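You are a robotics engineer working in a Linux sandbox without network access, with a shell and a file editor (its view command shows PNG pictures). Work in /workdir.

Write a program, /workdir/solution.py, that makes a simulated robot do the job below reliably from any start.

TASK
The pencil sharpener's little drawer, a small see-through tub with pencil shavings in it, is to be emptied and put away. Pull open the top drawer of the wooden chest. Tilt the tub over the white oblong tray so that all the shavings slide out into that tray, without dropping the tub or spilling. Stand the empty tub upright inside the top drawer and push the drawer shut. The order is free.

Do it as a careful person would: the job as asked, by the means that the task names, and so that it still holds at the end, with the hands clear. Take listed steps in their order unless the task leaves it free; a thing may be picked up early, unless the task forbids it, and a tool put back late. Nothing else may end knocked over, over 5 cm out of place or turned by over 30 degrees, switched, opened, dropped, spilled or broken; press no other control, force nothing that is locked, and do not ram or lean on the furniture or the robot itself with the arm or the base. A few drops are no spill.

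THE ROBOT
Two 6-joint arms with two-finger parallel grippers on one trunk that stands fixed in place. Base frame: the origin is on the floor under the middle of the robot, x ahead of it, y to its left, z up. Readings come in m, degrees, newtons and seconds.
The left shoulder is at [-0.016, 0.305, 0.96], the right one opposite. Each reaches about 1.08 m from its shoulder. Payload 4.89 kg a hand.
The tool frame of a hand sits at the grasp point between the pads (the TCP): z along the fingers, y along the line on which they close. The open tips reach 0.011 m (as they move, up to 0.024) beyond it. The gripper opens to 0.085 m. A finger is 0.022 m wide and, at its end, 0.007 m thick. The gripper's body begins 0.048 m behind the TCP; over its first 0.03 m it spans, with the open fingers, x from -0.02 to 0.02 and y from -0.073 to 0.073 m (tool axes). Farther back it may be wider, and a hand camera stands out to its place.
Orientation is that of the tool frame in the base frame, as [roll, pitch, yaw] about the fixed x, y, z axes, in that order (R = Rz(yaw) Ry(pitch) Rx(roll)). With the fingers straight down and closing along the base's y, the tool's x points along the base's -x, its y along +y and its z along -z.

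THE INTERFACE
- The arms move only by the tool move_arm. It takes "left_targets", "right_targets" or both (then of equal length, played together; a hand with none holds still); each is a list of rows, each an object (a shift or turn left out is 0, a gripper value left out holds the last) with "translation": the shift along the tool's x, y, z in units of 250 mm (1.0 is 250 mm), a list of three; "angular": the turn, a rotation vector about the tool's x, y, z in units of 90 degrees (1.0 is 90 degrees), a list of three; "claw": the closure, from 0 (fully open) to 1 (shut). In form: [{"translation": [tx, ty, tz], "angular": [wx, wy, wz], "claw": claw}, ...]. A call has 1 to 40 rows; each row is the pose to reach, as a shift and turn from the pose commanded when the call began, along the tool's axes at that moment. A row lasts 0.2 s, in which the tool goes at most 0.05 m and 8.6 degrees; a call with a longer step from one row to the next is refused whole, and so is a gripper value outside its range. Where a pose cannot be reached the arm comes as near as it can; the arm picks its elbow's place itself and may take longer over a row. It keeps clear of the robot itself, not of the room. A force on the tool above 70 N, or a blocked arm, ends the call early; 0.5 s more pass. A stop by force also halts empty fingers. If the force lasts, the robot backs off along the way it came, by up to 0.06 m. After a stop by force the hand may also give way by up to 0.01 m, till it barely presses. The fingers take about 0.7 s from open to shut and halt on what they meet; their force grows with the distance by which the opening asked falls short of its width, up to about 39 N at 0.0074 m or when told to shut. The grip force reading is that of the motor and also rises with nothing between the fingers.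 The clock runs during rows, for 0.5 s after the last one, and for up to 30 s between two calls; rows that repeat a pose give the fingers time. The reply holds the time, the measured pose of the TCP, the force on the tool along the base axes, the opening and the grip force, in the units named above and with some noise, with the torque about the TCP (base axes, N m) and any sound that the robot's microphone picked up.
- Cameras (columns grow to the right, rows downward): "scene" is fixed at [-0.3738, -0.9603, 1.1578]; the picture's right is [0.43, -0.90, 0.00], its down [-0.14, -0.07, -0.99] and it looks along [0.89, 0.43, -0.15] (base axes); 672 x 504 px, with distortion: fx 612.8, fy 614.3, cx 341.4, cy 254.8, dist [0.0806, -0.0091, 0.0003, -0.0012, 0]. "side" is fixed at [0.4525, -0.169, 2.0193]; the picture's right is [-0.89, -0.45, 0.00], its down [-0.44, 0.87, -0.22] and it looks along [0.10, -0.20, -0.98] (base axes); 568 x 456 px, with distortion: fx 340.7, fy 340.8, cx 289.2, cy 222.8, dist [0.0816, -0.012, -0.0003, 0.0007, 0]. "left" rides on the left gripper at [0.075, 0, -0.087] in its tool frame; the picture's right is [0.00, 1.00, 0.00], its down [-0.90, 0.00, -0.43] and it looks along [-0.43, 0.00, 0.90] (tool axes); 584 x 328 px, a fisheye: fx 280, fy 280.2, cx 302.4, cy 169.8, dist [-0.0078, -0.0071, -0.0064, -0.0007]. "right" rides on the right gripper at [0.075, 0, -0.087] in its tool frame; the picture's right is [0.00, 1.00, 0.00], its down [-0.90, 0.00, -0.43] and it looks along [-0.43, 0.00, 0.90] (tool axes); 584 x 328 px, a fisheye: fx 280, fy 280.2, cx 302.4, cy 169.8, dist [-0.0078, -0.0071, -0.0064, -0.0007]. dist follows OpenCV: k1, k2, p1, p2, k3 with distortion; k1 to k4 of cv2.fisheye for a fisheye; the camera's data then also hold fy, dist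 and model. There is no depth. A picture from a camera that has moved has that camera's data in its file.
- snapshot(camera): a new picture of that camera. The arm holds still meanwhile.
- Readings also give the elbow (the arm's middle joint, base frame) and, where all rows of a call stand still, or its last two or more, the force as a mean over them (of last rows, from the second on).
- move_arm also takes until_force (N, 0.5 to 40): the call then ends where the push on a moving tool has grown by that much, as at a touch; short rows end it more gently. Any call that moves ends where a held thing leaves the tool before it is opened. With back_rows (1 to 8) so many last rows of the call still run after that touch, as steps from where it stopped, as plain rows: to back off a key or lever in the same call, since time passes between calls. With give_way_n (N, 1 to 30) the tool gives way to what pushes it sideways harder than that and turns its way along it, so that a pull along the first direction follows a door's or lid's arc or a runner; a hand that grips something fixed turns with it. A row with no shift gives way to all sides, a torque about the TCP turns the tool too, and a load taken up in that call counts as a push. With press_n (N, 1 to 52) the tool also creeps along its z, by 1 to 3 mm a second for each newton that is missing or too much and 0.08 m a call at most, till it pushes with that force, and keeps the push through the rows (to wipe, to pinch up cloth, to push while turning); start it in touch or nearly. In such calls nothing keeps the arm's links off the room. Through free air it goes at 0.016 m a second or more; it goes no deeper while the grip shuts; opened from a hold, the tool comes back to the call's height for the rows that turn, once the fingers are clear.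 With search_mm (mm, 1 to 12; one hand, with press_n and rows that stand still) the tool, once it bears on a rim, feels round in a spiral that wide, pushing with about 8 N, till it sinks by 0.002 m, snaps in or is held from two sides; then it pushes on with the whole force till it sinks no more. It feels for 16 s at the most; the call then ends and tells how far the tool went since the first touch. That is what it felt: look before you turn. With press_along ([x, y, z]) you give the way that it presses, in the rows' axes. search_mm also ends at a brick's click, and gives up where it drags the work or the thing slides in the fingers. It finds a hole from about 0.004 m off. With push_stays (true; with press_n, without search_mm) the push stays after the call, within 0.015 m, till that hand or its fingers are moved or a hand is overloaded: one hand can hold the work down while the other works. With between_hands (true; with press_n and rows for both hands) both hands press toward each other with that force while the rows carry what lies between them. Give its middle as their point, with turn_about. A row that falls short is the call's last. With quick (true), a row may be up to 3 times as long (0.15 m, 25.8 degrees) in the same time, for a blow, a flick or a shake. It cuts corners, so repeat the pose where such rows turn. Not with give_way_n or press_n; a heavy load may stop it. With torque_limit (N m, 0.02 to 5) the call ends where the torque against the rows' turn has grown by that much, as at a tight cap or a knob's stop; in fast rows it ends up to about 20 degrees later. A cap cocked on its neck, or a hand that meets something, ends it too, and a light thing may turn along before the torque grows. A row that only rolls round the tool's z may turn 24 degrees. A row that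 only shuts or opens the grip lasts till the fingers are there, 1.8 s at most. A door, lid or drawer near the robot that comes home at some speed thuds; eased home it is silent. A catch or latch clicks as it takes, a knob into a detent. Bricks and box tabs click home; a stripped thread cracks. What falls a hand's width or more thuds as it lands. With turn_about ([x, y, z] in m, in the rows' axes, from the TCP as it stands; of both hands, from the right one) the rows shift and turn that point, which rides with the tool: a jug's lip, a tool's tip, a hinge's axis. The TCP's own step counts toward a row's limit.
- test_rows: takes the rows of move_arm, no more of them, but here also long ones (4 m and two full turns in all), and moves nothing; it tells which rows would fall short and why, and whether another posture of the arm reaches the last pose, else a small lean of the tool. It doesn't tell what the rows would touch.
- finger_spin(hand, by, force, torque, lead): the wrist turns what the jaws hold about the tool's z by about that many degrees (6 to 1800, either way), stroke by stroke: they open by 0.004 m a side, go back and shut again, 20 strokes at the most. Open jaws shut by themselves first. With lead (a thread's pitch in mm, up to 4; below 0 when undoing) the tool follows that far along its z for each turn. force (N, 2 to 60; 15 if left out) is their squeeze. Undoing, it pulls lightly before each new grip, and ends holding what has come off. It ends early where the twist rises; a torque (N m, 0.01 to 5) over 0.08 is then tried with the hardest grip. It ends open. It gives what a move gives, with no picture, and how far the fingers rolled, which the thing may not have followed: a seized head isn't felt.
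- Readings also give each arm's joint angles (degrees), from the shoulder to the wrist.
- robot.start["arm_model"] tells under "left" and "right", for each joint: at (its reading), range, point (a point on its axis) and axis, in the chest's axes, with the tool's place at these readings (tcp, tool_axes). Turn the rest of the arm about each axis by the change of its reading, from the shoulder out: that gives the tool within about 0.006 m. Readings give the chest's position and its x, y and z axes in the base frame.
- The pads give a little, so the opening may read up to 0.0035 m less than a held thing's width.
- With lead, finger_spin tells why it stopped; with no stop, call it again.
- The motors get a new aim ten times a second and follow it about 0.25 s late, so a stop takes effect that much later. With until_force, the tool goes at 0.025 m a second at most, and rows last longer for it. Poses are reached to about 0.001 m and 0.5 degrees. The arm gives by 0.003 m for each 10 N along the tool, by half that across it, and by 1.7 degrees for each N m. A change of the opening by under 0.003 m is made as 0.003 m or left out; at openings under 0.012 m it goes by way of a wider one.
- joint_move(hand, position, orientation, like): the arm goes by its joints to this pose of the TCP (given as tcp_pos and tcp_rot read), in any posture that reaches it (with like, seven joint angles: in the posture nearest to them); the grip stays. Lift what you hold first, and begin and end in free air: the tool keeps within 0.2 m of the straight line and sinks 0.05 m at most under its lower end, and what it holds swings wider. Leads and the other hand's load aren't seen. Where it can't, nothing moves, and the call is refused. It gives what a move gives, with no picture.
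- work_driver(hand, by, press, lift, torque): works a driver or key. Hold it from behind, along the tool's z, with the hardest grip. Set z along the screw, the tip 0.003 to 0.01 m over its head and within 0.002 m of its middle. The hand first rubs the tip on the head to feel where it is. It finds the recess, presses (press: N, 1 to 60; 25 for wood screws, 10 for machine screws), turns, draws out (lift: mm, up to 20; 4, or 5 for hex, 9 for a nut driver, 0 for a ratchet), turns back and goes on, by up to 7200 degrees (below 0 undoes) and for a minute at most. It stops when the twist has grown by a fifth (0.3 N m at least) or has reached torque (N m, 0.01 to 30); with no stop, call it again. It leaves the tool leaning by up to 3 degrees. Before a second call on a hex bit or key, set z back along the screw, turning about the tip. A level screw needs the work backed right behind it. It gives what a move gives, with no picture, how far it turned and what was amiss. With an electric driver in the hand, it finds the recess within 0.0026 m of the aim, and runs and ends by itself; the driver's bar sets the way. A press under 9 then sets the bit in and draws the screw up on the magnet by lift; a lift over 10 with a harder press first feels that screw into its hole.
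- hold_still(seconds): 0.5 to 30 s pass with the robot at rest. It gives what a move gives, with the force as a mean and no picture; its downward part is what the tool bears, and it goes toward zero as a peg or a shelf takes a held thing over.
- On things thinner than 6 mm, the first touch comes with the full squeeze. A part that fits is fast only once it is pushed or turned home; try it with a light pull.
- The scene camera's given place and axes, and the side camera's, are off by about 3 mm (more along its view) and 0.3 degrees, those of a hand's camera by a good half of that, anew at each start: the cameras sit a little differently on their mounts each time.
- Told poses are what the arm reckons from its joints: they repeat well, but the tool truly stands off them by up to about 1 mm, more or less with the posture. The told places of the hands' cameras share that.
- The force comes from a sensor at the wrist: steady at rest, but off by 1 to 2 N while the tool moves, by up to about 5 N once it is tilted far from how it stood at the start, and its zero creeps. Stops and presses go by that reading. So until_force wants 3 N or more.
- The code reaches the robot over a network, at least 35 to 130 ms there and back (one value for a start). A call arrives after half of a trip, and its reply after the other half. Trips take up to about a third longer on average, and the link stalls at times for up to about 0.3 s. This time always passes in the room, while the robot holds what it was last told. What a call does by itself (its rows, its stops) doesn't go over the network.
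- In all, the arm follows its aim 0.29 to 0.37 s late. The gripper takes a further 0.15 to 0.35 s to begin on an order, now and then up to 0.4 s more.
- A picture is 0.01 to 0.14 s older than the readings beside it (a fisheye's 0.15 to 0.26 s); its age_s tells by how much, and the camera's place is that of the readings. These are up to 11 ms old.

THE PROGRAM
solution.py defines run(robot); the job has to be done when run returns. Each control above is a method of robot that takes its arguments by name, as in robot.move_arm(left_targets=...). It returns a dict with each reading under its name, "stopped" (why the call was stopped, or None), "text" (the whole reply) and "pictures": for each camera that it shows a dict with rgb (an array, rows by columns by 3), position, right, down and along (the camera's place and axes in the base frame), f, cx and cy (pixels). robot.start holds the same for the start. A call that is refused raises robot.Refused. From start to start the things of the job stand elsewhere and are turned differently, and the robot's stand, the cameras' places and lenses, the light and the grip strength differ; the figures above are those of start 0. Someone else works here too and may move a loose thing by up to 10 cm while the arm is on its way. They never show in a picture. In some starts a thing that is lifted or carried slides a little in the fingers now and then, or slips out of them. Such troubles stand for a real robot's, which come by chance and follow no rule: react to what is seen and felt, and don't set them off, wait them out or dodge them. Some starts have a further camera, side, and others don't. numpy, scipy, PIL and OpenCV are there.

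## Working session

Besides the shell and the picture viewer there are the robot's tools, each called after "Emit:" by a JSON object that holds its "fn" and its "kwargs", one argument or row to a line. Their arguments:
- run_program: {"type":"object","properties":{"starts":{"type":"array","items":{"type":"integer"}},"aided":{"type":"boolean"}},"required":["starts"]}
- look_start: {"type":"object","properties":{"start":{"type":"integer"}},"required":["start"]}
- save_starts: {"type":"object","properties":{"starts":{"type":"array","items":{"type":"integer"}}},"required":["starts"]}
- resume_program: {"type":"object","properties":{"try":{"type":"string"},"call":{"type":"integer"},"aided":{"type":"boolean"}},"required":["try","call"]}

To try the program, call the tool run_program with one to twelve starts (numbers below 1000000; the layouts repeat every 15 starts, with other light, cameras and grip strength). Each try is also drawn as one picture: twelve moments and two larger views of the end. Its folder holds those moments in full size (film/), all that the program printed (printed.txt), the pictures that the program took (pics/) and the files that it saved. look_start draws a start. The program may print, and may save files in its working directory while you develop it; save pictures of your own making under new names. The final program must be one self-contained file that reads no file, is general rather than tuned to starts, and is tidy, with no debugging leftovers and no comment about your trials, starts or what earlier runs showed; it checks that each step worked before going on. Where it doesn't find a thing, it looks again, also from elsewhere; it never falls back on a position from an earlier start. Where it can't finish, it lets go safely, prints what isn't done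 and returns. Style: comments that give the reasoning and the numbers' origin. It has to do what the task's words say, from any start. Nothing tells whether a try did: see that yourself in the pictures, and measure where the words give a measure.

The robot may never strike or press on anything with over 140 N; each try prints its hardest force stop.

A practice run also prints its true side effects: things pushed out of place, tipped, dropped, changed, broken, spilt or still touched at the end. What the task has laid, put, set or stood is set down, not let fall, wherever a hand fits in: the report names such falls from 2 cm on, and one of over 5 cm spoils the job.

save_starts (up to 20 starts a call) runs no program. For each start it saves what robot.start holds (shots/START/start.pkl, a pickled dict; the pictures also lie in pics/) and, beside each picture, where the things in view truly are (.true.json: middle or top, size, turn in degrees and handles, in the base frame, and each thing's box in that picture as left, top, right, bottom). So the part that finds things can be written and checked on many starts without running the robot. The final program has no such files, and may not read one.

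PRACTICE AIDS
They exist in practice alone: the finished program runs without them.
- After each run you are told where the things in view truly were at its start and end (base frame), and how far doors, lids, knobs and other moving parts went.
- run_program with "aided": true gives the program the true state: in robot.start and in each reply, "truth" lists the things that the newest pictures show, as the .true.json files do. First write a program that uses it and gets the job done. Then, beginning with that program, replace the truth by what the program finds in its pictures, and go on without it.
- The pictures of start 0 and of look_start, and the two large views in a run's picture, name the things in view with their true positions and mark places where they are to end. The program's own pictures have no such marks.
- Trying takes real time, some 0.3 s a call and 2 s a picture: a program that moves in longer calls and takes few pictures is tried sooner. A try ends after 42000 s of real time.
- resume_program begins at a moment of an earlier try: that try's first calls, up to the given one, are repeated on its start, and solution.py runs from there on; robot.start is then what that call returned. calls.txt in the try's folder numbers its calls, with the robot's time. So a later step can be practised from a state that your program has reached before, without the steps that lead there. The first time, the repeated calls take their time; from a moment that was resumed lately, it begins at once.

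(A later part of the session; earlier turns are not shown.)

```bash
cd /workdir && sed -n 60,95p src/b_plan.py; cat src/c_see.py | head -300
```

```text
    def nearest(tree, joints):
        return min(tree, key=lambda branch: np.linalg.norm((branch[-1] - joints) * (3, 3, 2, 1, 1, 0.5)))

    random = np.random.default_rng(seed)
    trees = [[start]], [[goal]]
    for k in range(3000):
        mine, other = trees[k % 2], trees[1 - k % 2]
        branch = mine[random.integers(len(mine))]
        # Leaning the upper arm back lifts the hand, which is what mostly helps.
        stop = (branch[-1] + random.uniform(0, 0.4) * (other[0][0] - branch[-1])
                + random.uniform(0, min(k, 40)) * (random.normal(0, 0.5, 6) - 0.7 * np.eye(6)[1]))
        if free(branch[-1], stop):
            mine.append(branch + [stop])
            rest = nearest(other, stop)
            if free(stop, rest[-1]):
                stops = (mine[-1] + rest[::-1])[::-1 if k % 2 else 1]
                way = []
                while len(stops) > 1:       # leaves out the stops that are not needed
                    skip = next((n for n in range(len(stops) - 1, 1, -1) if free(stops[0], stops[n])), 1)
                    way.append(leg(stops[0], stops[skip]))
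                    stops = stops[skip:]
                return np.vstack(way)
    raise Trouble('found no free way for the %s arm' % side)


# The hand camera in the tool's frame: z is its view and x the picture's right.
CAMERA = axes_pose([0.075, 0, -0.087], unit([-0.43, 0, 0.90]), Y)


def plan_view(side, start, points, distance, boxes, toward):
    """Cost and tool pose for a picture of the points, as nearly from the direction toward as can be."""
    target = np.mean(points, 0)
    bearing, slant, roll = grid(np.arange(0, 360, 15), np.arange(0, 61, 6), np.arange(0, 360, 15))
    cameras = (shift(target) @ turn(Z, bearing) @ turn(Y, 180 + slant) @ turn(Z, roll)
               @ shift(-distance * Z) @ turn(X, -10))   # the target shows above the fingers
# -------------------------------------------------------------------- seeing
class View:
    """A picture with its camera, and its colours in terms that exposure and colour cast leave alone.

    light is the logarithm of the brightness. warmth (red against blue) and green are differences
    of logarithms, counted from the grey of the walls, which a camera's first picture mostly shows:
    shade does not change them. tint is red less blue, which a white glare does not change.
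    """

    def __init__(self, picture, first=None):
        self.place = np.array(picture['position'], float)
        self.axes = np.array([picture[k] for k in ('right', 'down', 'along')], float)
        self.focal = np.array([picture['f'], picture.get('fy', picture['f'])])
        self.centre = np.array([picture['cx'], picture['cy']])
        self.lens = np.array(picture.get('dist', np.zeros(5)), float)
        self.fisheye = picture.get('model') == 'fisheye'
        self.rgb = np.asarray(picture['rgb'], np.float32)
        smooth = cv2.GaussianBlur(self.rgb, (0, 0), 0.7) + 6        # the 6 calms the grain in the dark
        r, g, b = np.log(smooth).transpose(2, 0, 1)
        self.light, self.warmth, self.green = (r + g + b) / 3, r - b, g - (r + b) / 2
        self.grey = self._commonest_grey() if first is None else first.grey
        self.warmth -= self.grey[0]
        self.green -= self.grey[1]
        cast = float(np.exp(self.grey[0] / 2))
        self.tint = smooth[..., 0] / cast - smooth[..., 2] * cast
        self.free = np.ones(r.shape, np.uint8)      # where the room is in sight

    def _commonest_grey(self):
        # The commonest colour, with a bonus if there is also oak, which is 0.39 warmer.
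        bright = self.light > np.percentile(self.light, 95) - 1.1
        counts, values = np.histogram(self.warmth[bright], np.arange(-0.7, 1.1, 0.01))
        shares = ndimage.gaussian_filter1d(counts / counts.sum(), 3)
        warmth = values[np.argmax(shares[:-39] * (shares[39:] + 1e-4) ** 0.3)]
        return warmth, np.median(self.green[bright & (np.abs(self.warmth - warmth) < 0.05)])

    def pixels(self, points):
        """Where points show, by OpenCV's two lens models."""
        x, y, z = np.moveaxis((points - self.place) @ self.axes.T, -1, 0)
        k = self.lens
        if self.fisheye:
            r = np.hypot(x, y) + 1e-12
            angle = np.arctan2(r, z)
            scale = np.where(angle < 1.3, angle * np.polyval([*k[::-1], 1], angle ** 2), angle) / r
            u, v = x * scale, y * scale
        else:
            x, y = x / np.maximum(z, 0.01), y / np.maximum(z, 0.01)
            r2 = np.minimum(x * x + y * y, 2.5)
            scale = np.polyval([k[4], k[1], k[0], 1], r2) + np.clip(2 * (k[2] * y + k[3] * x), -0.1, 0.1)
            u, v = x * scale + k[3] * r2, y * scale + k[2] * r2
        return self.centre + self.focal * np.stack([u, v], -1)

    def rays(self, pixels):
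        matrix = np.array([[self.focal[0], 0, self.centre[0]], [0, self.focal[1], self.centre[1]], [0, 0, 1]])
        undo = cv2.fisheye.undistortPoints if self.fisheye else cv2.undistortPoints
        flat = undo(np.array(pixels, float).reshape(-1, 1, 2), matrix, self.lens).reshape(np.shape(pixels))
        return unit(flat @ self.axes[:2] + self.axes[2])

    def cover(self, points):
        """A mask of the pixels within the hull of the points."""
        hull = cv2.convexHull(self.pixels(points).round().astype(np.int32))
        return cv2.fillConvexPoly(np.zeros_like(self.free), hull, 1)

    def without(self, pose, points):
        """Leaves out what a thing before the camera hides."""
        self.free[self.cover(apply(pose, points)) > 0] = 0
        return self


class HandView(View):
    """A picture from a hand's camera, whose corners are black and which shows the fingers."""

    def __init__(self, picture, tool, width, first=None):
        super().__init__(picture, first)
        self.tool, self.place = tool, place(tool @ CAMERA)     # so that both share the arm's error
        # The camera sits up to 3 mm off its told place, nearly all the play that the tub has between
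        # the jaws. The far edges of the open, black pads show by how much, summed over its pictures.
        offsets = np.linspace(-0.007, 0.007, 57)
        self.pad_edges = np.zeros((2, len(offsets))) if first is None else first.pad_edges
        for edge, s in zip(self.pad_edges, (-1, 1) if width > 0.084 else ()):
            z, y = np.meshgrid(np.linspace(-0.018, 0.008, 14), s * 0.0425 + offsets, indexing='ij')
            light = sample(self.light, self.pixels(apply(tool, np.stack([0 * y - 0.011, y, z], -1))))
            edge -= s * np.median(ndimage.gaussian_filter1d(light, 2, order=1), 0)
        if self.pad_edges.max(1).min() > 0.1:
            self.place -= offsets[self.pad_edges.argmax(1)].mean() * tool[:3, 1]
        rows, columns = np.indices(self.free.shape)
        self.free[np.hypot(columns - self.centre[0], rows - self.centre[1]) > 1.04 * self.focal[0]] = 0
        for s in (-1, 1):
            self.without(tool, block((-0.013, 0.013), (s * (width / 2 - 0.003), s * 0.053), (-0.03, 0.013)))
            self.without(tool, block((-0.02, 0.018), (s * width / 2, s * 0.074), (-0.06, -0.028))
                         + block((-0.021, 0.021), (s * 0.012, s * 0.044), (-0.07, -0.065)))


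def sample(layer, pixels):
    """A picture's values at a 2-D array of pixels; 0 outside it."""
    return cv2.remap(layer, pixels.astype(np.float32), None, cv2.INTER_LINEAR)


def block(xs, ys, zs):
    return list(itertools.product(xs, ys, zs))


def rounded(x, y, radius, z):
    """Points round a level oblong with these half sides and round corners."""
    return [(sx * (x - radius * (1 - np.cos(a))), sy * (y - radius * (1 - np.sin(a))), z)
            for sx in (-1, 1) for sy in (-1, 1) for a in np.linspace(0, np.pi / 2, 4)]


# Shapes, as lists of convex parts.
TOP_SHAPE = [block((TOP_FRONT, TOP_BACK), (-TOP_HALF, TOP_HALF), (TOP_Z - 0.025, TOP_Z))]
TRAY_SHAPE = [rounded(TRAY_X, TRAY_Y, 0.018, TRAY_HEIGHT) + rounded(TRAY_X - 0.008, TRAY_Y - 0.008, 0.012, 0)]
TUB_SHAPE = [rounded(TUB_X, TUB_Y, 0.004, TUB_HEIGHT) + rounded(TUB_X, TUB_Y, 0.004, 0.001),
             block((-TAB_X, TAB_X), (TAB_END, -TUB_Y), (TAB_Z - 0.005, TAB_Z))]
HELD_TUB = TUB_BALLS[:, :3] * 1.06        # what it hides from the hand's camera
KNOB_SHAPE = [[(x, KNOB_RADIUS * np.cos(a), KNOB_RADIUS * np.sin(a))
               for x in (-0.001, 0.001) for a in np.radians(np.arange(0, 360, 20))]]


def outline(view, shape, pose):
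    """Points (in the shape's frame) along its outline in a picture, and the outward directions there."""
    parts = [np.array(part) for part in shape]
    eye = apply(inverse(pose), [view.place])[0]
    along = unit(unit(parts[0] - eye).mean(0))
    across = np.linalg.svd(along[None])[2][1:]

    def flat(points):       # as a lens without distortion shows them, where edges stay straight
        return (1000 * (points - eye) @ across.T / ((points - eye) @ along)[:, None]).astype(np.float32)

    hulls = [part[cv2.convexHull(flat(part), returnPoints=False).ravel()] for part in parts]
    spacing = np.linalg.norm(hulls[0] - np.roll(hulls[0], 1, 0), axis=1).sum() / 150
    points, normals = [], []
    for hull in hulls:
        ring = np.vstack([hull, hull[:1]])
        knots = np.cumsum(np.r_[0, np.linalg.norm(np.diff(ring, axis=0), axis=1)])
        here, ahead = (np.stack([np.interp(np.arange(0, knots[-1] - spacing / 2, spacing) + d, knots, c)
                                 for c in ring.T], -1) for d in (0, spacing / 4))
        normal = unit(view.pixels(apply(pose, ahead)) - view.pixels(apply(pose, here)))[:, ::-1] * (1, -1)
        inward = view.pixels(apply(pose, 0.99 * here + 0.01 * hull.mean(0))) - view.pixels(apply(pose, here))
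        shown = [all(cv2.pointPolygonTest(flat(other), p.tolist(), False) < 0 for other in hulls if other is not hull)
                 for p in flat(here)]
        points.append(here[shown])
        normals.append((-np.sign(dot(normal, inward))[:, None] * normal)[shown])
    return np.vstack(points), np.vstack(normals)


def on_wood(view, step):
    """The edge of a grey, white or black thing before the oak, whose tint is about 50."""
    return np.maximum(step(view.tint), 0) / 22


def of_tray(view, step):
    """Where the white tray fills the picture the oak is dark, and its warmth tells more than its tint."""
    return np.maximum(on_wood(view, step), step(view.warmth) / 0.17)


def of_wood(view, step):
    return np.maximum(-step(view.warmth), 0) / 0.25


def of_tub(view, step):
    """The smoky tub has a warmth of 0.2, between the oak's and that of all that is grey or white."""
    return np.abs(step(view.warmth)) / 0.1


def on_anything(view, step):
    return np.hypot(step(view.warmth), step(view.light) / 2) / 0.06


def on_grey(view, step):
    return np.maximum(-step(view.warmth), 0) / 0.08


SLIDING = ((X, Y), (Z,))        # the shifts and turns that are open to a thing that stands
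LEANING = ((Z,), (X, Y))        # and the other ones


def fit(views, shape, pose, reaches, contrast=on_wood, freedom=SLIDING, least=40):
    """Move a shape till its outline lies on edges; gives its pose and the share of it that does.

    Each round tries a grid of poses within its reach, on edges blurred to match. The share
    is 0 where fewer than least of the outline's 150 points are in sight.
    """
    shifts, turns = freedom
    count = len(shifts) + len(turns)
    middle = np.mean(shape[0], 0)
    radius = np.linalg.norm(shape[0] - middle, axis=1).max()

    def moved(amounts):     # a turn's amount is how far it takes the shape's corner
        move = shift(middle + amounts[:len(shifts)] @ np.array(shifts))
        for axis, amount in zip(turns, amounts[len(shifts):]):
            move = move @ turn(axis, np.degrees(amount / radius))
        return pose @ move @ shift(-middle)

    trials = np.column_stack(grid(*[np.linspace(-1, 1, 9)] * count))
    taps = np.arange(-32, 33)
    for reach in reaches:
        edges, slopes = [], []
        for view in views:
            points, normals = outline(view, shape, pose)
            pixels = view.pixels(apply(pose, points))
            slope = np.stack([dot(view.pixels(apply(moved(1e-4 * e), points)) - pixels, normals) / 1e-4
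                              for e in np.eye(count)])
            # Profiles across the outline: the reach spans 16 taps, and the blur is 3 of them.
            tap = max(reach * view.focal[0] / np.linalg.norm(apply(pose, [middle]) - view.place) / 16, 0.3)
            lines = pixels[:, None] + tap * taps[:, None] * normals[:, None]
            seen = sample(view.free, lines[:, 24:41]).all(1)
            if seen.any():
                def step(layer):
                    return ndimage.gaussian_filter1d(sample(layer, lines[seen]), 3, order=1) * 3 * np.sqrt(2 * np.pi)
                clear = ndimage.minimum_filter1d(sample(view.free, lines[seen]), 9)
                edges.append(np.tanh(contrast(view, step)) * clear)
                slopes.append(slope[:, seen] / tap)
        if sum(map(len, edges)) < least:
            return pose, 0.0
        edges, slopes, best = np.vstack(edges), np.hstack(slopes), np.zeros(count)
        for span in (reach, reach / 4):
            at = 32 + (best + span * trials) @ slopes
            shares = sample(edges, np.stack([at, 0 * at + np.arange(len(edges))], -1)).mean(1)
            best = best + span * trials[shares.argmax()]
        pose = moved(best)
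    return pose, float(shares.max())


def ranked(fits):
    return sorted(fits, key=lambda found: -found[1])


def best_of(fits):
    return ranked(fits)[0]


def find_chest(views):
    """The chest's rough pose: of all boxes of its size, the one that covers the oak in the pictures.

    Also gives the share of the oak that it accounts for.
    """
    upper, lower, votes = [], [], []
    for view in views:
        pixels = np.stack(np.meshgrid(*[np.arange(4, n, 9) for n in view.free.shape[::-1]]), -1)
        light, warmth, green = (sample(cv2.blur(a, (5, 5)), pixels) for a in (view.light, view.warmth, view.green))
        # Oak has a warmth of 0.4 and a green of 0.025; the desk is redder, the bucket greener.
        # Bright grey is wall or floor and speaks against. The rest may be in front of the chest.
        oak = (np.abs(warmth - 0.365) < 0.165) & (np.abs(green - 0.026) < 0.034) & (light > np.log(40))
        vote = (oak - 0.7 * ((np.abs(warmth) < 0.13) & (light > np.log(75)))) * sample(view.free, pixels)
        rays = view.rays(pixels)
        used = (vote != 0) & (rays[..., 2] < -0.02)
        # Seen from above, a ray is a line from where it passes the top's height to the floor.
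        for ends, z in ((upper, min(TOP_Z, view.place[2])), (lower, 0)):
            ends.append((view.place + rays[used] * ((z - view.place[2]) / rays[used][:, 2:]))[:, :2])
        votes.append(vote[used])
    upper, lower, votes = np.vstack(upper), np.vstack(lower), np.concatenate(votes)
    half = np.array([(TOP_BACK - FACE_X) / 2, FRONT_HALF])

    def best_place(centres, angle, every):
        axes = turn(Z, angle)[:2, :2]
        arm = ((upper - lower)[::every] @ axes / 2).astype(np.float32)
        x, y = (((upper + lower)[::every] @ axes / 2).astype(np.float32).T[:, None]
                - (centres @ axes).astype(np.float32).T[..., None])
        meets = ((np.abs(x) < half[0] + np.abs(arm[:, 0])) & (np.abs(y) < half[1] + np.abs(arm[:, 1]))
                 & (np.abs(x * arm[:, 1] - y * arm[:, 0]) < np.abs(arm) @ half[::-1]))
        sums = meets @ votes[::every]
        return sums.max(), centres[sums.argmax()], angle

    around = np.column_stack(grid(*[np.linspace(-1, 1, 7)] * 2))
    everywhere = np.column_stack(grid(*[np.arange(-1.5, 1.51, 0.08)] * 2))
    total, centre, angle = max((best_place(everywhere, a, 3) for a in range(0, 180, 12)), key=lambda f: f[0])
    for span in (0.1, 0.06, 0.03, 0.015, 0.008):
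        total, centre, angle = max((best_place(centre + span * around, angle + span * a, 1)
                                    for a in np.linspace(-120, 120, 7)), key=lambda f: f[0])
    if turn(Z, angle)[:2, 0] @ centre < 0:      # its drawers face the robot
        angle += 180
    chest = shift(np.r_[centre, 0]) @ turn(Z, angle) @ shift(-(TOP_BACK + FACE_X) / 2 * X)
    return chest, total / max((votes > 0).sum(), 300)


CELL = 0.003        # the side of a map's cell


def level_map(frame, xs, ys, z):
    """The points of a map's cells over a level oblong."""
    x, y = np.meshgrid(np.arange(*xs, CELL), np.arange(*ys, CELL), indexing='ij')
    return apply(frame, np.stack([x, y, 0 * x + z], -1))


def disc(radius):
    size = 2 * round(radius / CELL) + 1
    return cv2.getStructuringElement(cv2.MORPH_ELLIPSE, (size, size))


def patches(mask, radius):
    """The mask's connected parts into which a disc of that radius fits, the largest first."""
    labels, count = ndimage.label(cv2.morphologyEx(mask.astype(np.uint8), cv2.MORPH_OPEN, disc(radius), borderValue=0))
    return sorted((labels == k + 1 for k in range(count)), key=lambda patch: -patch.sum())


def box_round(points, margin, zs):
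    (x, y), sides, angle = cv2.minAreaRect(points[:, :2].astype(np.float32))
    return box(shift([x, y, 0]) @ turn(Z, angle), *[(-s / 2 - margin, s / 2 + margin) for s in sides], zs)


class TopMap:
```

```bash
cd /workdir && sed -n 300,440p src/c_see.py; cat src/d_arm.py
```

```text
class TopMap:
    """What the hand's pictures show on the chest's top."""

    def __init__(self, views, chest):
        self.views, self.chest = views, chest
        self.points = level_map(chest, (TOP_FRONT + 0.006, TOP_BACK - 0.005), (0.006 - TOP_HALF, TOP_HALF - 0.005), TOP_Z)
        self.pixels = [view.pixels(self.points) for view in views]
        self.seen, self.bare, self.light = [], [], []
        for view, pixels in zip(views, self.pixels):
            seen = sample(view.free, pixels) > 0
            light, warmth, tint = (cv2.blur(sample(a, pixels), (3, 3)) for a in (view.light, view.warmth, view.tint))
            oak = seen & (warmth > 0.28)
            if oak.sum() < 100:
                raise Trouble("the chest's top is not where it was expected")
            light -= np.median(light[oak])
            # In shade oak keeps its warmth, under glare its tint. The tub halves both.
            colour = np.maximum(warmth / np.median(warmth[oak]), tint / np.median(tint[oak]))
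            self.seen.append(seen)
            self.bare.append(seen & (colour > 0.72) & (light > -0.7))
            self.light.append(np.where(seen, light, -np.inf))
        self.taken = np.any(self.seen, 0) & ~np.any(self.bare, 0)
        self.light = np.max(self.light, 0)

    def behind(self, shape, pose):
        """The cells that a thing hides in any of the pictures, and 0.01 m round them."""
        corners = apply(pose, np.vstack(shape))
        hidden = np.max([sample(view.cover(corners), pixels) for view, pixels in zip(self.views, self.pixels)], 0)
        return cv2.dilate(hidden, disc(0.01)) > 0

    def _best_cover(self, votes, foot):
        means = cv2.filter2D(votes.astype(np.float32), -1, foot / foot.sum(), borderType=cv2.BORDER_CONSTANT)
        return self.points[np.unravel_index(means.argmax(), means.shape)], means.max()

    def tray(self):
        # Pale cells speak for the tray and others against it; those out of sight count half.
        votes = np.where(np.any(self.seen, 0), self.taken & (self.light > -0.6), 0.5)
        found = []
        for angle in range(0, 180, 12):
            cells = level_map(turn(Z, heading(self.chest) - angle), (-0.12, 0.121), (-0.12, 0.121), 0)
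            spot, mean = self._best_cover(votes, (np.abs(cells) <= (TRAY_X, TRAY_Y, 1)).all(-1))
            found.append((shift(spot) @ turn(Z, angle), mean))
        return best_of(fit(self.views, TRAY_SHAPE, pose, (0.025, 0.012, 0.004), of_tray) for pose, _ in ranked(found)[:3])

    def tub(self, tray):
        # Tries the three places where grey cells best fill a disc of the tub's size.
        votes = self.taken & (self.light > -0.6) & ~self.behind(TRAY_SHAPE, tray)
        found = [(None, 0.0)]
        for _ in range(3):
            spot, mean = self._best_cover(votes, disc(0.04))
            if mean > 0.3:
                found += [fit(self.views, TUB_SHAPE, shift(spot) @ turn(Z, angle), (0.025, 0.012, 0.004))
                          for angle in range(0, 360, 30)]
            votes &= np.linalg.norm(self.points - spot, axis=-1) > 0.05
        return best_of(found)

    def clutter(self, tray, tub):
        """Boxes round all else: made for the letter tray, whose walls rise 0.065 m and flare out 0.016 m."""
        mask = self.taken & (self.light < 0.15)      # what is brighter than that is glare
        mask &= ~self.behind(TRAY_SHAPE, tray) & ~self.behind(TUB_SHAPE, tub)
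        return [box_round(self.points[patch], 0.024, (TOP_Z, TOP_Z + 0.073)) for patch in patches(mask, 0.015)]


def smoky(views, tub):
    """The share of the pixels within its outline that have the tub's warmth: 0.07 on grey, 0.2 on oak."""
    warmth = np.concatenate([view.warmth[view.cover(apply(tub, TUB_SHAPE[0])) & view.free > 0] for view in views])
    return ((warmth > 0.03) & (warmth < 0.28)).sum() / max(len(warmth), 1000)


def fallen_tub(views, spot):
    """The tub within 0.12 m of a spot on some floor, where it may lean on the tray's rim or lie on any face."""
    x, y = grid(*[np.linspace(-0.1, 0.1, 9)] * 2)
    places = [(tub, smoky(views, tub)) for tub in shift(spot + np.column_stack([x, y, 0 * x + 0.005]))]
    found = [fit(views, TUB_SHAPE, tub @ turn(Z, angle), (0.025, 0.012), on_anything)
             for tub, _ in ranked(places)[:5] for angle in range(0, 180, 30)]
    flips = shift(np.tile(TUB_HEIGHT / 2 * Z, (24, 1)))
    flips[:, :3, :3] = Rotation.create_group('O').as_matrix()       # the 24 ways in which a box can lie
    found = [(tub @ flip @ shift(-TUB_HEIGHT / 2 * Z), share) for tub, share in ranked(found)[:3] for flip in flips]
    for (count, reach), freedom in itertools.product(((72, 0.012), (24, 0.008), (10, 0.004), (5, 0.003)), (LEANING, SLIDING)):
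        found = [fit(views, TUB_SHAPE, tub, (reach,), on_anything, freedom) for tub, _ in ranked(found)[:count]]
    # Only its tab tells upright from upside down, so the likelier of the two gets a bonus.
    return best_of((tub, share * smoky(views, tub) + 0.005 * tub[2, 2]) for tub, share in found)


def drawer_contents(view, room):
    """Boxes round what lies on the open drawer's grey floor, and round what the picture leaves out."""
    drawer = room.drawer()
    cells = level_map(np.eye(4), (INSIDE_X, room.opening + TOP_FRONT), (-INSIDE_HALF, INSIDE_HALF), DRAWER_FLOOR)
    points, toward = apply(drawer, cells), apply(inverse(drawer), [view.place]) - cells
    pixels = view.pixels(points)
    shown = sample(view.free, pixels) > 0
    # The oak of the drawer's front and of the top hides a strip of the floor.
    over_front, under_top = (cells[..., 0] + toward[..., 0] / toward[..., 2] * (z - DRAWER_FLOOR) for z in (FRONT_TOP, TOP_Z))
    seen = shown & (over_front > INSIDE_X) & (under_top < room.opening + TOP_FRONT - 0.015)
    light, warmth, green = (a - np.median(a[seen]) for a in (sample(b, pixels) for b in (view.light, view.warmth, view.green)))
    taken = seen & ((np.hypot(warmth, 2 * green) > 0.25) | (light < -1))
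    # The margin takes in a coloured thing's pale parts.
    return ([box_round(points[patch], 0.02, (DRAWER_FLOOR, DRAWER_FLOOR + 0.03)) for patch in patches(taken, 0.003)]
            + [box_round(points[patch], 0, (DRAWER_FLOOR, DRAWER_FLOOR + 0.03)) for patch in patches(~shown, 0.02)])


def stands(view, tub):
    """Whether the tub is upright where it was let go in the drawer; tipping would take it 0.03 m away."""
    seen, share = fit([view], TUB_SHAPE, tub, (0.015, 0.006, 0.003), on_grey)
    print('DBG stands', share, apart(seen, tub))
    return share > 0.3 and apart(seen, tub)[0] < 0.012      # its pale outline scores 0.4 to 0.6


def speckled(view, tub):
    """The share of the tub's inside that is speckled: shavings are, while the edges behind it are lines."""
    inside = view.cover(apply(tub, rounded(TUB_X - 0.004, TUB_Y - 0.004, 0.004, TUB_HEIGHT))) > 0
    light = np.minimum(view.light, np.median(view.light[inside]) + 0.15)        # dims the walls' glints
    fine = cv2.GaussianBlur(light, (0, 0), 0.8) - cv2.GaussianBlur(light, (0, 0), 2.5)
    dy, dx = np.gradient(fine)
    xx, xy, yy = (cv2.GaussianBlur(a, (0, 0), 3) for a in (dx * dx, dx * dy, dy * dy))
    # The lesser eigenvalue of the structure tensor is high only where the light varies every way.
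    rough = np.sqrt(np.maximum((xx + yy) / 2 - np.hypot((xx - yy) / 2, xy), 0))
    # Shavings give 0.015 and more, the camera's grain 0.005 at most.
    patchy = cv2.morphologyEx((rough > 0.009).astype(np.uint8), cv2.MORPH_OPEN, np.ones((21, 21), np.uint8))
    return patchy[inside].mean()


def seen_grasp(view, grasp):
    """The grasp as the hand's camera shows it. Between the pads the tub can slide and swivel."""
    view = copy.copy(view)
    view.free = np.ones_like(view.free)         # the rim is in front of the fingers
    x, y, z = grasp[:3, :3].T
    loose, tight = ((x, z), (y,)), ((y,), (x, z))
    found = []
    for swivel, reach in itertools.product((0, -8, 8, -20, 20), (0.004, 0.015)):
        tub = view.tool @ turn(Y, swivel) @ inverse(grasp)
        for freedom, reaches in ((loose, (reach, 0.004)), (tight, (0.003,)), (loose, (0.003,))):
            tub, share = fit([view], TUB_SHAPE, tub, reaches, on_anything, freedom)
        # Of two poses that fit about as well, the less changed one is the likelier.
        far, angle = apart(tub @ grasp, view.tool)
        found.append((inverse(tub) @ view.tool, share - 4 * far - 0.003 * angle))
    return best_of(found)
# -------------------------------------------------------------------- moving
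class Arms:
    """Moves either arm along paths of tool poses and keeps the newest readings."""

    def __init__(self, robot):
        self.robot, self.reading = robot, robot.start
        self.heard = ''         # the sounds of the last path

    def tool(self, side):
        pose = shift(self.reading[side + '_tcp_pos'])
        pose[:3, :3] = Rotation.from_euler('xyz', self.reading[side + '_tcp_rot'], degrees=True).as_matrix()
        return pose

    def joints(self, side):
        return np.delete(np.array(self.reading[side + '_joint angles'], float), 2)

    def width(self, side):
        return self.reading[side + '_width']

    def force(self, side):
        return np.array(self.reading[side + '_contact_force'], float)

    def picture(self, camera):
        return self.robot.snapshot(camera=camera)['pictures'][camera]

    def send(self, side, rows, **options):
        self.reading = self.robot.move_arm(**{side + '_targets': rows}, **options)
        self.heard += ''.join(line for line in self.reading['text'].splitlines() if line.startswith('heard'))
        return self.reading['stopped']

    def grip(self, side, claw):
        self.send(side, [{'claw': claw}] * 2)

    def wait(self, seconds):
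        self.reading = self.robot.hold_still(seconds=seconds)

    def follow(self, side, tools, step=0.04, degrees=7.0, **options):
        """Go through the tool poses, a row by so much at most; tells why it was stopped, if so."""
        self.heard = ''
        tools = np.concatenate([self.tool(side)[None], np.reshape(tools, (-1, 4, 4))])
        far, angle = apart(tools[:-1], tools[1:])
        swing = np.abs(np.diff(np.unwrap(joints_for(side, tools), period=360, axis=0), axis=0)).max(-1)
        knots = np.cumsum(np.r_[0, np.max([far / step, angle / degrees, swing / (1.3 * degrees)], 0) + 1e-6])
        for begin, end in itertools.pairwise(np.linspace(0, knots[-1], int(knots[-1] / 35) + 2)):
            # Each call speeds up and slows down over two rows, and its last row lets the arm settle.
            count = int(end - begin) + 3
            speeds = np.minimum(np.minimum(np.arange(1, count + 1), np.arange(count, 0, -1)), 3)
            at = begin + (end - begin) * np.r_[np.cumsum(speeds) / speeds.sum(), 1]
            rows = [{'translation': (place(pose) / 0.25).tolist(),
                     'angular': (Rotation.from_matrix(pose[:3, :3]).as_rotvec(degrees=True) / 90).tolist()}
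                    for pose in inverse(self.tool(side)) @ blend(tools, knots, at)]
            stopped = self.send(side, rows, **options)
            if stopped:
                return stopped
            far, angle = apart(self.tool(side), blend(tools, knots, [end])[0])
            if (far > 0.012 or angle > 4) and 'give_way_n' not in options:
                return 'it fell short by %.3f m and %.0f degrees' % (far, angle)
        return None

    def go(self, side, tools, *pace, **options):
        """As follow, where nothing is expected in the way."""
        stopped = self.follow(side, tools, *pace, **options)
        if stopped:
            raise Trouble('the %s arm stopped: %s' % (side, stopped))

    def travel(self, side, tool, boxes):
        """Take the empty hand to a pose by a free way, with the other arm at rest."""
        self.rest(OTHER[side], boxes)
        self._by_joints(side, joints_for(side, tool), boxes)

    def resting(self, side):
        return np.abs(self.joints(side) - REST)[:5].max() < 4

    def rest(self, side, boxes):
        if not self.resting(side):
            self._by_joints(side, np.r_[REST[:5], np.clip(self.joints(side)[5], -160, 160)], boxes)

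    def _by_joints(self, side, goal, boxes):
        for seed in range(3):       # where the robot balks at one way, another may do
            way = plan_way(side, self.joints(side), goal, boxes, self.joints(OTHER[side]), seed)
            stopped = self.follow(side, arm_at(side, way[1:])[0])
            if not stopped or self.reading['stopped']:
                break
        if stopped:
            raise Trouble('the %s arm stopped: %s' % (side, stopped))
```

```bash
cd /workdir && cat src/e_job.py
```

```text
# ------------------------------------------------------------------- the job
class Retake(Trouble):
    """The tub is out of the hand too early, and has to be looked for and taken anew."""


def spread(frame, xs, ys, z):
    """Points all over a level oblong."""
    return apply(frame, np.column_stack(grid(np.linspace(*xs, 6), np.linspace(*ys, 6), [z])))


class Job:
    def __init__(self, robot):
        self.arms = Arms(robot)
        self.first = {}
        for camera, picture in robot.start['pictures'].items():
            self.first[camera] = self.look(camera, picture)
        self.room = None
        self.pull = self.knob = None        # the plan for the drawer, and where its knob showed when shut
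        self.side = self.grasp = None       # the arm that holds the tub, and how
        self.sighted = None                 # that grasp as its camera last showed it
        self.lost = None                    # where the tub slipped out of the jaws, till it is held again
        self.returned = False               # whether the tub stands where the hand put it back
        self.emptied = self.stowed = self.shut = False

    # ---- looking
    def look(self, camera, picture=None):
        picture = picture or self.arms.picture(camera)
        if camera in MIRROR:
            return HandView(picture, self.arms.tool(camera), self.arms.width(camera), self.first.get(camera))
        return View(picture, self.first.get(camera))

    def look_at(self, points, distance, toward=Z):
        """A picture of the points by the hand that gets there more easily."""
        arms, boxes, plans = self.arms, self.room.boxes(), []
        for side in MIRROR:
            cost, tool = plan_view(side, arms.joints(side), points, distance, boxes, toward)
            plans.append((cost + 0.7 * arms.resting(side), side, tool))
        cost, side, tool = min(plans, key=lambda plan: plan[0])
        if tool is None:
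            raise Trouble('neither hand gets to a place from which to look')
        arms.travel(side, tool, boxes)
        return self.look(side)

    def locate_chest(self):
        """Finds the chest roughly; if the first pictures won't do, the resting hands look round."""
        views = list(self.first.values())
        chest, share = find_chest(views)
        if share < 0.8:
            for side, spin in itertools.product(MIRROR, (-120, 0, 120)):
                self.arms.travel(side, arm_at(side, np.r_[REST[:5], spin])[0], [])
                views.append(self.look(side))
            chest, share = find_chest(views)
        if share < 0.5:
            raise Trouble('no picture shows the chest')
        self.room = Room(chest)

    def survey(self):
        """Looks down on each half of the top for the tray, the tub and what is in the way."""
        room = self.room
        for toward in ((0, 0, 1), (-0.5, 0, 1), (-0.3, -0.4, 1), (-0.3, 0.4, 1)):
            toward = room.chest[:3, :3] @ toward
            views = [self.look_at(spread(room.chest, (TOP_FRONT, TOP_BACK), ys, TOP_Z), 0.48, toward)
                     for ys in ((-TOP_HALF, 0.06), (-0.2, TOP_HALF))]
            if self.knob is None:
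                chest, share = fit(views, TOP_SHAPE, room.chest, (0.05, 0.02, 0.006), of_wood)
                print('DBG top', share, apart(chest, room.chest))
                if share < 0.2:         # half of its outline borders on more oak
                    self.room = room = Room(find_chest(list(self.first.values()) + views)[0])
                    continue
                room.chest = chest
            top = TopMap(views, room.chest)
            tray, tray_share = top.tray()
            tub, tub_share = top.tub(tray)
            print('DBG survey', tray_share, tub_share)
            if tray_share > 0.5 and tub_share > 0.24:       # at the top's edge they get 0.6 and 0.35
                room.tray, room.tub, room.clutter = tray, tub, top.clutter(tray, tub)
                return
        raise Trouble('found no tray, or no upright tub, on the chest')

    def find_tub(self):
        """A tub that slipped is first looked for under where that was, from three sides."""
        room = self.room
        if self.lost is not None:
            over_top = apply(inverse(room.chest), [self.lost])[0, 0] > TOP_FRONT
            for floor in (TOP_Z, DRAWER_FLOOR) if over_top else (DRAWER_FLOOR, TOP_Z):
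                room.tub = at_height(shift(self.lost), floor)
                area = spread(room.tub, (-0.08, 0.08), (-0.08, 0.08), 0.02)
                views = [self.look_at(area, 0.3, room.chest[:3, :3] @ toward)
                         for toward in ((0, -0.7, 1), (-0.4, 0, 1), (0, 0.7, 1))]
                tub, share = fallen_tub(views, place(room.tub))
                print('DBG fallen', share, place(tub), heading(tub), lean(tub))
                if share > 0.57:        # the tub gets 0.62 and more, the heap of shavings up to 0.5
                    room.tub = tub
                    return
        self.survey()

    # ---- the drawer
    def hold_knob(self):
        arms, room = self.arms, self.room
        side, y, grasp, _ = self.pull
        arms.travel(side, room.drawer() @ grasp @ shift(-KNOB_STANDOFF * Z), room.boxes())
        if self.knob is None:
            knob, share = fit([self.look(side)], KNOB_SHAPE, room.chest @ shift([0, y, KNOB_Z]),
                              (0.02, 0.008, 0.003), freedom=((Y, Z), ()))
            _, aside, height = place(inverse(room.chest) @ knob)
            print('DBG knob', share, aside - y, height - KNOB_Z)
            if share < 0.25 or abs(height - KNOB_Z) > 0.01:
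                self.survey()
                return False
            room.chest, self.knob = room.chest @ shift((aside - y) * Y), knob
        tool = room.drawer() @ grasp
        arms.go(side, tool @ shift(-0.03 * Z), 0.02)
        arms.follow(side, tool, 0.01, until_force=8)
        arms.grip(side, 1)
        print('DBG knob grip', arms.width(side), arms.force(side))
        if abs(arms.width(side) - 2 * KNOB_RADIUS) > 0.005:
            self.release_knob()
            return False
        return True

    def release_knob(self):
        """Lets go, and reads from the knob's place in the picture how far the drawer stands open."""
        arms, room, side = self.arms, self.room, self.pull[0]
        arms.grip(side, 0)
        arms.go(side, arms.tool(side) @ shift(-KNOB_STANDOFF * Z))
        view = self.look(side)
        knob, share = fit([view], KNOB_SHAPE, self.knob @ shift(-room.opening * X),
                          (0.02, 0.008, 0.003), freedom=((Y, Z), ()))
        if share < 0.25:
            raise Trouble('the knob is not where the hand let go of it')
        ray = place(knob) - view.place
        seen = view.place + ray * (self.knob[2, 3] - view.place[2]) / ray[2]
        opening = (place(self.knob) - seen) @ room.chest[:3, 0]
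        print('DBG opening felt', room.opening, 'seen', opening, share)
        if abs(opening - room.opening) > 0.006:     # up to that the arm's own reckoning is better
            room.opening = max(opening, 0)

    def slide(self, opening, step, **options):
        side, room = self.pull[0], self.room
        before = self.arms.tool(side)
        stopped = self.arms.follow(side, shift((room.opening - opening) * room.chest[:3, 0]) @ before, step, **options)
        room.opening += (place(before) - place(self.arms.tool(side))) @ room.chest[:3, 0]
        return stopped

    def open_drawer(self):
        room = self.room
        self.pull = plan_pull(room)
        distance = self.pull[3]
        for _ in range(4):
            if self.hold_knob():
                # Slowly out of the catch; the hand gives way to the runners.
                if not self.slide(min(room.opening + 0.03, distance), 0.01, give_way_n=5):
                    self.slide(distance, 0.015, give_way_n=5)
                self.release_knob()
            if room.opening > distance - 0.015:
                inside = spread(room.drawer(), (INSIDE_X, room.opening), (-INSIDE_HALF, INSIDE_HALF), DRAWER_FLOOR)
                room.contents = drawer_contents(self.look_at(inside, 0.48), room)
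                return
        raise Trouble('the drawer came out only %.2f m' % room.opening)

    def shut_drawer(self):
        room = self.room
        for _ in range(4):
            if self.hold_knob():
                # Gently, so that the tub stays upright, and the last bit by feel: into the catch.
                if room.opening < 0.04 or not self.slide(0.03, 0.015, give_way_n=5):
                    for force in (20, 40):
                        self.slide(-0.015, 0.004, until_force=force)
                        print('DBG pushed', room.opening, self.arms.heard)
                        if 'click' in self.arms.heard:
                            room.opening = 0.0
                            break
                self.release_knob()
            if room.opening < 0.003:
                self.shut = True
                return
        raise Trouble('the drawer stays open by %.3f m' % room.opening)

    # ---- the tub
    def take_tub(self):
        arms, room = self.arms, self.room
        for _ in range(6):
            cost, side, grasp = plan_pick(room)
            if not np.isfinite(cost) and self.returned:     # till then, standing it elsewhere may help
                raise Trouble('no grip lets an arm tilt the tub over the tray and stand it in the drawer')
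            print('DBG pick', cost, side, heading(grasp), lean(grasp))
            arms.travel(side, approach(plan_take(side, grasp, room)[1])[0], room.boxes())
            # A fallen tub may be on any ground and any face.
            x, y, up = (inverse(upright(room.tub)) @ room.tub)[:3, :3]
            manner = of_tub if self.lost is None else on_anything, ((x, y), (up,))
            view = self.look(side)
            tub, share = best_of(fit([view], TUB_SHAPE, room.tub @ turn(up, angle), (0.015, 0.005, 0.002), *manner)
                                 for angle in (0, 90, 180, 270))
            far, angle = apart(tub, room.tub)
            print('DBG near', share, far, angle)
            # An outline that only partly lies on the tub scores up to 0.46.
            if share < (0.35 if far < 0.012 and (angle + 5) % 90 < 10 else 0.52):
                self.find_tub()
                continue
            room.tub = tub
            tool = plan_take(side, grasp, room)[1]
            if far > 0.02 or angle > 10 or tool is None:
                continue
            arms.go(side, approach(tool)[:2], 0.02)
            stopped = arms.follow(side, tool, 0.01, until_force=6)
            tub, share = fit([self.look(side)], TUB_SHAPE, tub, (0.008, 0.003), *manner)
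            print('DBG at', stopped, share, apart(tub, room.tub))
            if not stopped and share > 0.35 and apart(tub, room.tub)[0] < 0.008:
                arms.grip(side, 1)
                print('DBG grip', arms.width(side), arms.reading[side + '_grasp_force'])
                if 0.071 < arms.width(side) < 0.083:
                    self.side, self.grasp, self.lost, self.returned = side, grasp, None, False
                    self.sighted = seen_grasp(self.look(side), grasp)[0]
                    self.carry(lifted(self.held()) @ grasp, 0.01)
                    return
                arms.grip(side, 0)
            arms.go(side, approach(tool)[0], 0.02)
            self.find_tub()
        raise Trouble('got no grip on the tub')

    def held(self):
        return self.arms.tool(self.side) @ inverse(self.grasp)

    def carry(self, tools, *pace, **options):
        """Takes the hand with the tub through these poses; tells whether it stopped at a touch that was asked for."""
        stopped = self.arms.follow(self.side, tools, *pace, **options)
        if stopped:
            self.arms.wait(0.5)     # jaws that have lost the tub are still shutting
        self.check_hold()
        if stopped and not options:
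            raise Trouble('the arm with the tub stopped: ' + stopped)
        return bool(stopped) and 'blocked' not in stopped

    def check_hold(self):
        if self.arms.width(self.side) < 2 * TUB_Y - 0.005:
            self.lost, self.grasp = place(self.held()), None
            raise Retake('it slipped out of the jaws')

    def has_slid(self, view):
        """Whether the tub has moved between the pads; the grasp is then brought up to date."""
        sighted, share = seen_grasp(view, self.sighted)
        # Flat pads only let it shift along them and swivel; all else is the fit's scatter.
        before, after = (apply(inverse(grasp), [TUB_HEIGHT * Z])[0] * (X + Z) for grasp in (self.sighted, sighted))
        swivel = Rotation.from_matrix((inverse(sighted) @ self.sighted)[:3, :3]).as_rotvec(degrees=True)[1]
        print('DBG held', share, np.linalg.norm(after - before), swivel, self.arms.width(self.side))
        # Those two scatter by up to 0.002 m and 5 degrees.
        if share < 0.6 or (np.linalg.norm(after - before) < 0.004 and abs(swivel) < 7):
            return False
        slide = inverse(shift(after) @ turn(Y, swivel) @ shift(-before))
        self.grasp, self.sighted = self.grasp @ slide, self.sighted @ slide
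        return True

    def tray_has_moved(self, view):
        room = self.room
        view.without(self.held(), HELD_TUB)
        # The true outline scores 0.6 and more, or 0.37 where the wall is behind it. One that
        # shares a single side with it scores up to 0.55, but drifts off along that side.
        tray, share = fit([view], TRAY_SHAPE, room.tray, (0.015, 0.006, 0.003), of_tray, least=25)
        print('DBG tray', share, apart(tray, room.tray))
        if share < 0.65:
            elsewhere = TopMap([view], room.chest).tray()
            print('DBG tray search', elsewhere[1], apart(elsewhere[0], room.tray))
            if elsewhere[1] > max(share + 0.1, 0.58):
                tray, share = elsewhere
        far, angle = apart(tray, room.tray)
        moved = far > 0.008 or min(angle, 180 - angle) > 5
        if share < (0.5 if moved else 0.33):
            self.put_back()
            raise Retake('the tray is no longer in sight')
        if moved:
            room.tray = tray
        return moved

    def reach_tray(self):
        """Brings the tub over the tray; gives the tilts and tool poses of a pour that suits what shows there."""
        self.has_slid(self.look(self.side))
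        for _ in range(6):
            plans = (plan_pour(self.side, self.grasp, self.held(), self.room, last) for last in POUR_ENDS)
            _, way, tilts, tubs = next((plan for plan in plans if plan[1] is not None), [None] * 4)
            if way is None:
                self.put_back()
                raise Retake('with this grip it cannot be tilted over the tray')
            print('DBG pour', _, tilts[-1])
            self.carry(way @ self.grasp, 0.025, 6)
            view = self.look(self.side)
            if not self.has_slid(view) | self.tray_has_moved(view):
                return tilts, tubs @ self.grasp
        raise Trouble('the tub or the tray keeps moving')

    def still_aimed(self):
        """A last look, with the tub half tilted, at the grasp and at the tray."""
        view = self.look(self.side).without(self.held(), HELD_TUB)
        share = fit([view], TRAY_SHAPE, self.room.tray, (0.01, 0.004), of_tray, least=20)[1]
        print('DBG aimed', share)
        return not (self.has_slid(view) or 0 < share < 0.35)

    def pour(self):
        arms, side = self.arms, self.side
        for attempt in range(4):
            tilts, tools = self.reach_tray()
            try:
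                self.carry(tools[tilts <= 60], 0.02, 5)
                if self.still_aimed() or attempt > 1:
                    self.carry(tools[tilts > 60], 0.01, 2.5)    # slowly, so that they trickle
                    arms.wait(1.5)
                    self.check_hold()
                    view = self.look(side)
                    self.has_slid(view)
                    print('DBG left', speckled(view, self.held()))
                    self.emptied = speckled(view, self.held()) < 0.03       # full it gives 0.7, glints 0.01
            finally:
                if self.grasp is not None:      # back upright, from as far as it got
                    self.carry(tools[apart(tools, arms.tool(side))[1].argmin()::-1], 0.03, 7)
            if self.emptied:
                return
        raise Trouble('shavings stay in the tub')

    def set_down(self, floor, within):
        """Lowers the tub by feel and, if it is borne that near the floor, lets go; then lifts the hand again."""
        arms, side, above = self.arms, self.side, self.held()
        touched = self.carry(at_height(above, floor - 0.02) @ self.grasp, 0.004, until_force=4)
        print('DBG touch', touched, self.held()[2, 3] - floor)
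        if abs(self.held()[2, 3] - floor) > 0.005:
            self.has_slid(self.look(side))
        if not touched or self.held()[2, 3] > floor + within:
            self.carry(above @ self.grasp, 0.02)
            return False
        self.room.tub, self.grasp = at_height(upright(self.held()), floor), None
        arms.grip(side, 0)
        arms.go(side, arms.tool(side) @ LETTING_GO, 0.01)
        arms.go(side, shift((above[2, 3] - floor) * Z) @ arms.tool(side))
        return True

    def put_back(self):
        way = plan_return(self.side, self.grasp, self.held(), self.room)
        if way is not None:
            self.carry(way @ self.grasp, 0.025, 6)
        if way is None or not self.set_down(TOP_Z, TUB_HEIGHT):     # however far it has slid
            raise Trouble('found no place to put the tub back')
        self.returned = True

    def stow(self):
        room = self.room
        self.has_slid(self.look(self.side))
        for attempt in range(6):
            _, way, tub = plan_stow(self.side, self.grasp, self.held(), room)
            print('DBG stow', _, len(room.contents))
            if way is None:
                self.put_back()
                raise Retake('with this grip it does not go into the drawer')
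            self.carry(way @ self.grasp, 0.03, 7)
            if self.has_slid(self.look(self.side)) and attempt < 3:
                continue
            if self.set_down(DRAWER_FLOOR, 0.008):
                tub, room.tub = room.tub, None
                self.stowed = (stands(self.look(self.side), tub)
                               or stands(self.look_at(apply(tub, TUB_SHAPE[0]), 0.35), tub))
                return
            room.contents.append(box(tub, (-TUB_X, TUB_X), (-TUB_Y, TUB_Y), (0, 0.03)))     # something lies there
        raise Trouble("found no free place on the drawer's floor")

    # ---- all of it
    def work(self):
        self.locate_chest()
        self.survey()
        self.open_drawer()
        for _ in range(5):
            try:
                self.find_tub()     # things may have been moved in the meantime
                self.take_tub()
                if not self.emptied:
                    self.pour()
                self.stow()
                break
            except Retake as reason:
                print('Taking the tub anew:', reason)
                print('DBG', self.look(self.side))
                self.arms.follow(self.side, shift(0.05 * Z) @ self.arms.tool(self.side))
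                self.arms.grip(self.side, 0)
        else:
            raise Trouble('the tub got away too often')
        self.shut_drawer()

    def withdraw(self):
        """Stands a tub that is still held on the top, opens the jaws and takes both hands away."""
        if self.grasp is not None:
            self.put_back()
        for side in MIRROR:
            if self.arms.width(side) < 0.08:
                self.arms.grip(side, 0)
                self.arms.go(side, self.arms.tool(side) @ shift(-KNOB_STANDOFF * Z))
            self.arms.rest(side, self.room.boxes() if self.room else [])


def run(robot):
    job = Job(robot)
    for step in (job.work, job.withdraw):
        try:
            step()
        except (Trouble, robot.Refused) as trouble:
            print('Stopped:', trouble)
    parts = {'emptying the tub into the tray': job.emptied,
             'standing it upright in the top drawer': job.stowed,
             'pushing the drawer shut': job.shut}
    undone = [part for part, done in parts.items() if not done]
    print('Not done: ' + '; '.join(undone) if undone else 'The tub is emptied and stands in the shut drawer.')
```

```bash
cd /workdir && cat runs/034_start61/out.txt; cat runs/034_start61/printed.txt; ls runs/034_start61; cat dev/shuffle.py; cat runs/034_start74/out.txt | head -40
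```

```text
11 top 0.501 (0.0070 1.772)
11 survey 0.779 0.562
37 pick 0 right -90.000 134.000
53 near 0.561 0.0021 0.352
58 at None 0.712 (0.0006 0.0000)
61 grip 0.076 25.800
70 touch True 0.0176
70 held 0.951 0.0003 0.981 0.076
80 SHUFFLED tub (0.840 -0.140) 28 tray (0.950 0.040) 111
88 top 0.411 (0.0143 1.851)
88 survey 0.786 0.306
103 knob 0.534 -0.0020 -0.0008
110 knob grip 0.034 (-1.400 1.600 -0.300)
122 opening felt 0.299 seen 0.300 0.468
135 survey 0.789 0.309
135 pick 4.567 right 0.0000 134.000
154 near 0.506 0.0066 0.915
159 at None 0.492 (0.0023 2.464)
162 grip 0.079 26.000
164 held 0.984 0.0005 0.0076 0.079
164 pour 0.705 140.000
168 held 0.975 0.0007 0.210 0.079
168 tray 0.720 (0.0015 0.375)
173 aimed 0.882
173 held 0.962 0.0003 0.282 0.079
185 held 0.992 0.0002 0.325 0.079
185 left 0.0000
191 held 0.972 0.0004 0.840 0.079
191 stow 0.045 3
196 held 0.959 0.0006 0.844 0.079
209 touch True 0.0020
214 stands 0.659 (0.0013 1.690)
232 knob grip 0.034 (-0.500 2.600 0.500)
240 REPLY left 0.034 ['heard: click']
240 pushed -0.0053 heard: click
244 opening felt 0.0000 seen 0.0008 0.499
249 The tub is emptied and stands in the shut drawer.
SHUFFLED tub [ 0.84 -0.14] 28 tray [0.95 0.04] 111
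The tub is emptied and stands in the shut drawer.
calls.txt
film
film.png
log.pkl
out.txt
pics
printed.txt
solution.py


# ---- DEV: rearrange tub and tray, then do the job afresh
def corners(pose,k): return apply(pose,np.column_stack(grid(np.linspace(-.1,.1,9),np.linspace(-.07,.07,7),[.01]))) if k=='tray' else apply(pose,TUB_BALLS[:,:3])
def fits(room,tub,tray,m=.015):
    top=box(room.chest,(TOP_FRONT,TOP_BACK),(-TOP_HALF,TOP_HALF),(0,2));P=np.vstack([corners(tub,'tub'),corners(tray,'tray')])
    return (box_distance(box(tray,(-.1,.1),(-.07,.07),(-1,1)),corners(tub,'tub')).min()>m and box_distance(top,P).max()<.018-m
            and min(box_distance(c,P*[1,1,0]+[0,0,.87]).min() for c in room.clutter)>m-.015)
def tray_move(room,r):
    t0=room.tray;room.tray=None;boxes=room.boxes();room.tray=t0
    for _ in range(3000):
        t1=room.chest@shift([r.uniform(.1,.37),r.uniform(-.31,.01),.84])@turn(Z,r.uniform(0,360))
        if np.linalg.norm((place(t1)-SHOULDER)[:2])>1.09 or apart(t0,t1)[1]>90 or not fits(room,room.tub,t1): continue
        way=line(t0,t1,15)
        if not all(fits(room,room.tub,t,.003) for t in way[1:]): continue
        for side,(x,y,b),flip,tilt in itertools.product(MIRROR,((0,.066,0),(0,-.066,0),(.096,0,90),(-.096,0,90)),(0,180),(20,40,55)):
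            g=shift([x,y,.017])@turn(Z,b+flip)@leaning(tilt)@shift(-.013*Z)
            if np.isfinite(path_cost(side,np.concatenate([approach(t0@g),way@g,approach(t1@g)[::-1]]),boxes)): return side,way@g,t1
def tub_move(room,r):
    G=tub_grasps(room);boxes=room.boxes(tub=False)
    for _ in range(3000):
        t1=room.chest@shift([r.uniform(.045,.41),r.uniform(-.355,.0),.84])@turn(Z,r.uniform(0,360))
        if np.linalg.norm((place(t1)-SHOULDER)[:2])>1.04 or apart(t1,room.tray)[0]<.135 or not fits(room,t1,room.tray): continue
        for c,side,g,tool in G:
            if np.isfinite(path_cost(side,approach(t1@g),boxes)):
                way=plan_carry(side,g,lifted(tool@inverse(g)),lifted(t1),boxes)[1]
                if way is not None: return side,g,way
_work=Job.work
def work(job):
    global plan_pick
    r=np.random.default_rng(int(job.first['scene'].rgb.sum())%100000);a=job.arms
    job.locate_chest();job.survey();room=job.room
    m=tray_move(room,r)
    if m:
        side,tools,t1=m
        a.travel(side,approach(tools[0])[0],room.boxes());a.grip(side,.55);a.follow(side,tools[0],.01,until_force=5);a.grip(side,1)
        a.go(side,shift(.001*Z)@tools,.02,5);a.grip(side,.6);a.go(side,approach(tools[-1])[0],.02);a.grip(side,0);room.tray=t1
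    m=tub_move(room,r)
    if m:
        keep=plan_pick;plan_pick=lambda room:(0,m[0],m[1])
        job.take_tub();plan_pick=keep
        job.carry(m[2][2:]@job.grasp,.025,6);job.set_down(TOP_Z,.02)
    job.withdraw();print('SHUFFLED tub',place(room.tub)[:2].round(2),round(heading(room.tub)),'tray',place(room.tray)[:2].round(2),round(heading(room.tray)))
    job.sighted=None;_work(job)
Job.work=work
10 top 0.300 (0.0157 1.270)
10 survey 0.822 0.413
30 pick 0 right -90.000 126.000
37 near 0.719 0.0046 1.126
43 at None 0.761 (0.0008 0.563)
45 grip 0.076 34.100
56 touch True -0.0002
69 SHUFFLED tub (-0.160 -0.870) 178 tray (0.110 -1.120) 101
80 top 0.384 (0.0148 0.972)
80 survey 0.782 0.265
87 knob 0.549 -0.0012 -0.0021
94 knob grip 0.034 (3.600 -0.900 1.500)
104 opening felt 0.219 seen 0.217 0.544
116 survey 0.822 0.213
123 survey 0.829 0.0000
130 survey 0.859 0.0000
136 survey 0.841 0.470
136 pick 0.708 right -90.000 126.000
149 near 0.609 0.0027 0.634
154 at None 0.736 (0.0006 0.563)
156 grip 0.076 34.200
159 held 0.962 0.0005 0.775 0.076
159 pour 0.376 140.000
165 held 0.949 0.0009 -0.258 0.076
165 tray 0.755 (0.0031 0.281)
169 aimed 0.931
169 held 0.958 0.0009 -0.741 0.076
180 held 0.985 0.0008 -1.025 0.076
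180 left 0.0000
186 held 0.947 0.0007 -0.484 0.076
186 stow 0.333 3
192 held 0.954 0.0004 -0.378 0.076
205 touch True 0.0002
211 stands 0.581 (0.0019 0.0000)
222 knob grip 0.034 (3.300 -0.700 2.100)
230 REPLY right 0.034 ['heard: click']
230 pushed -0.0002 heard: click
233 opening felt 0.0000 seen 0.0004 0.561
238 The tub is emptied and stands in the shut drawer.
```

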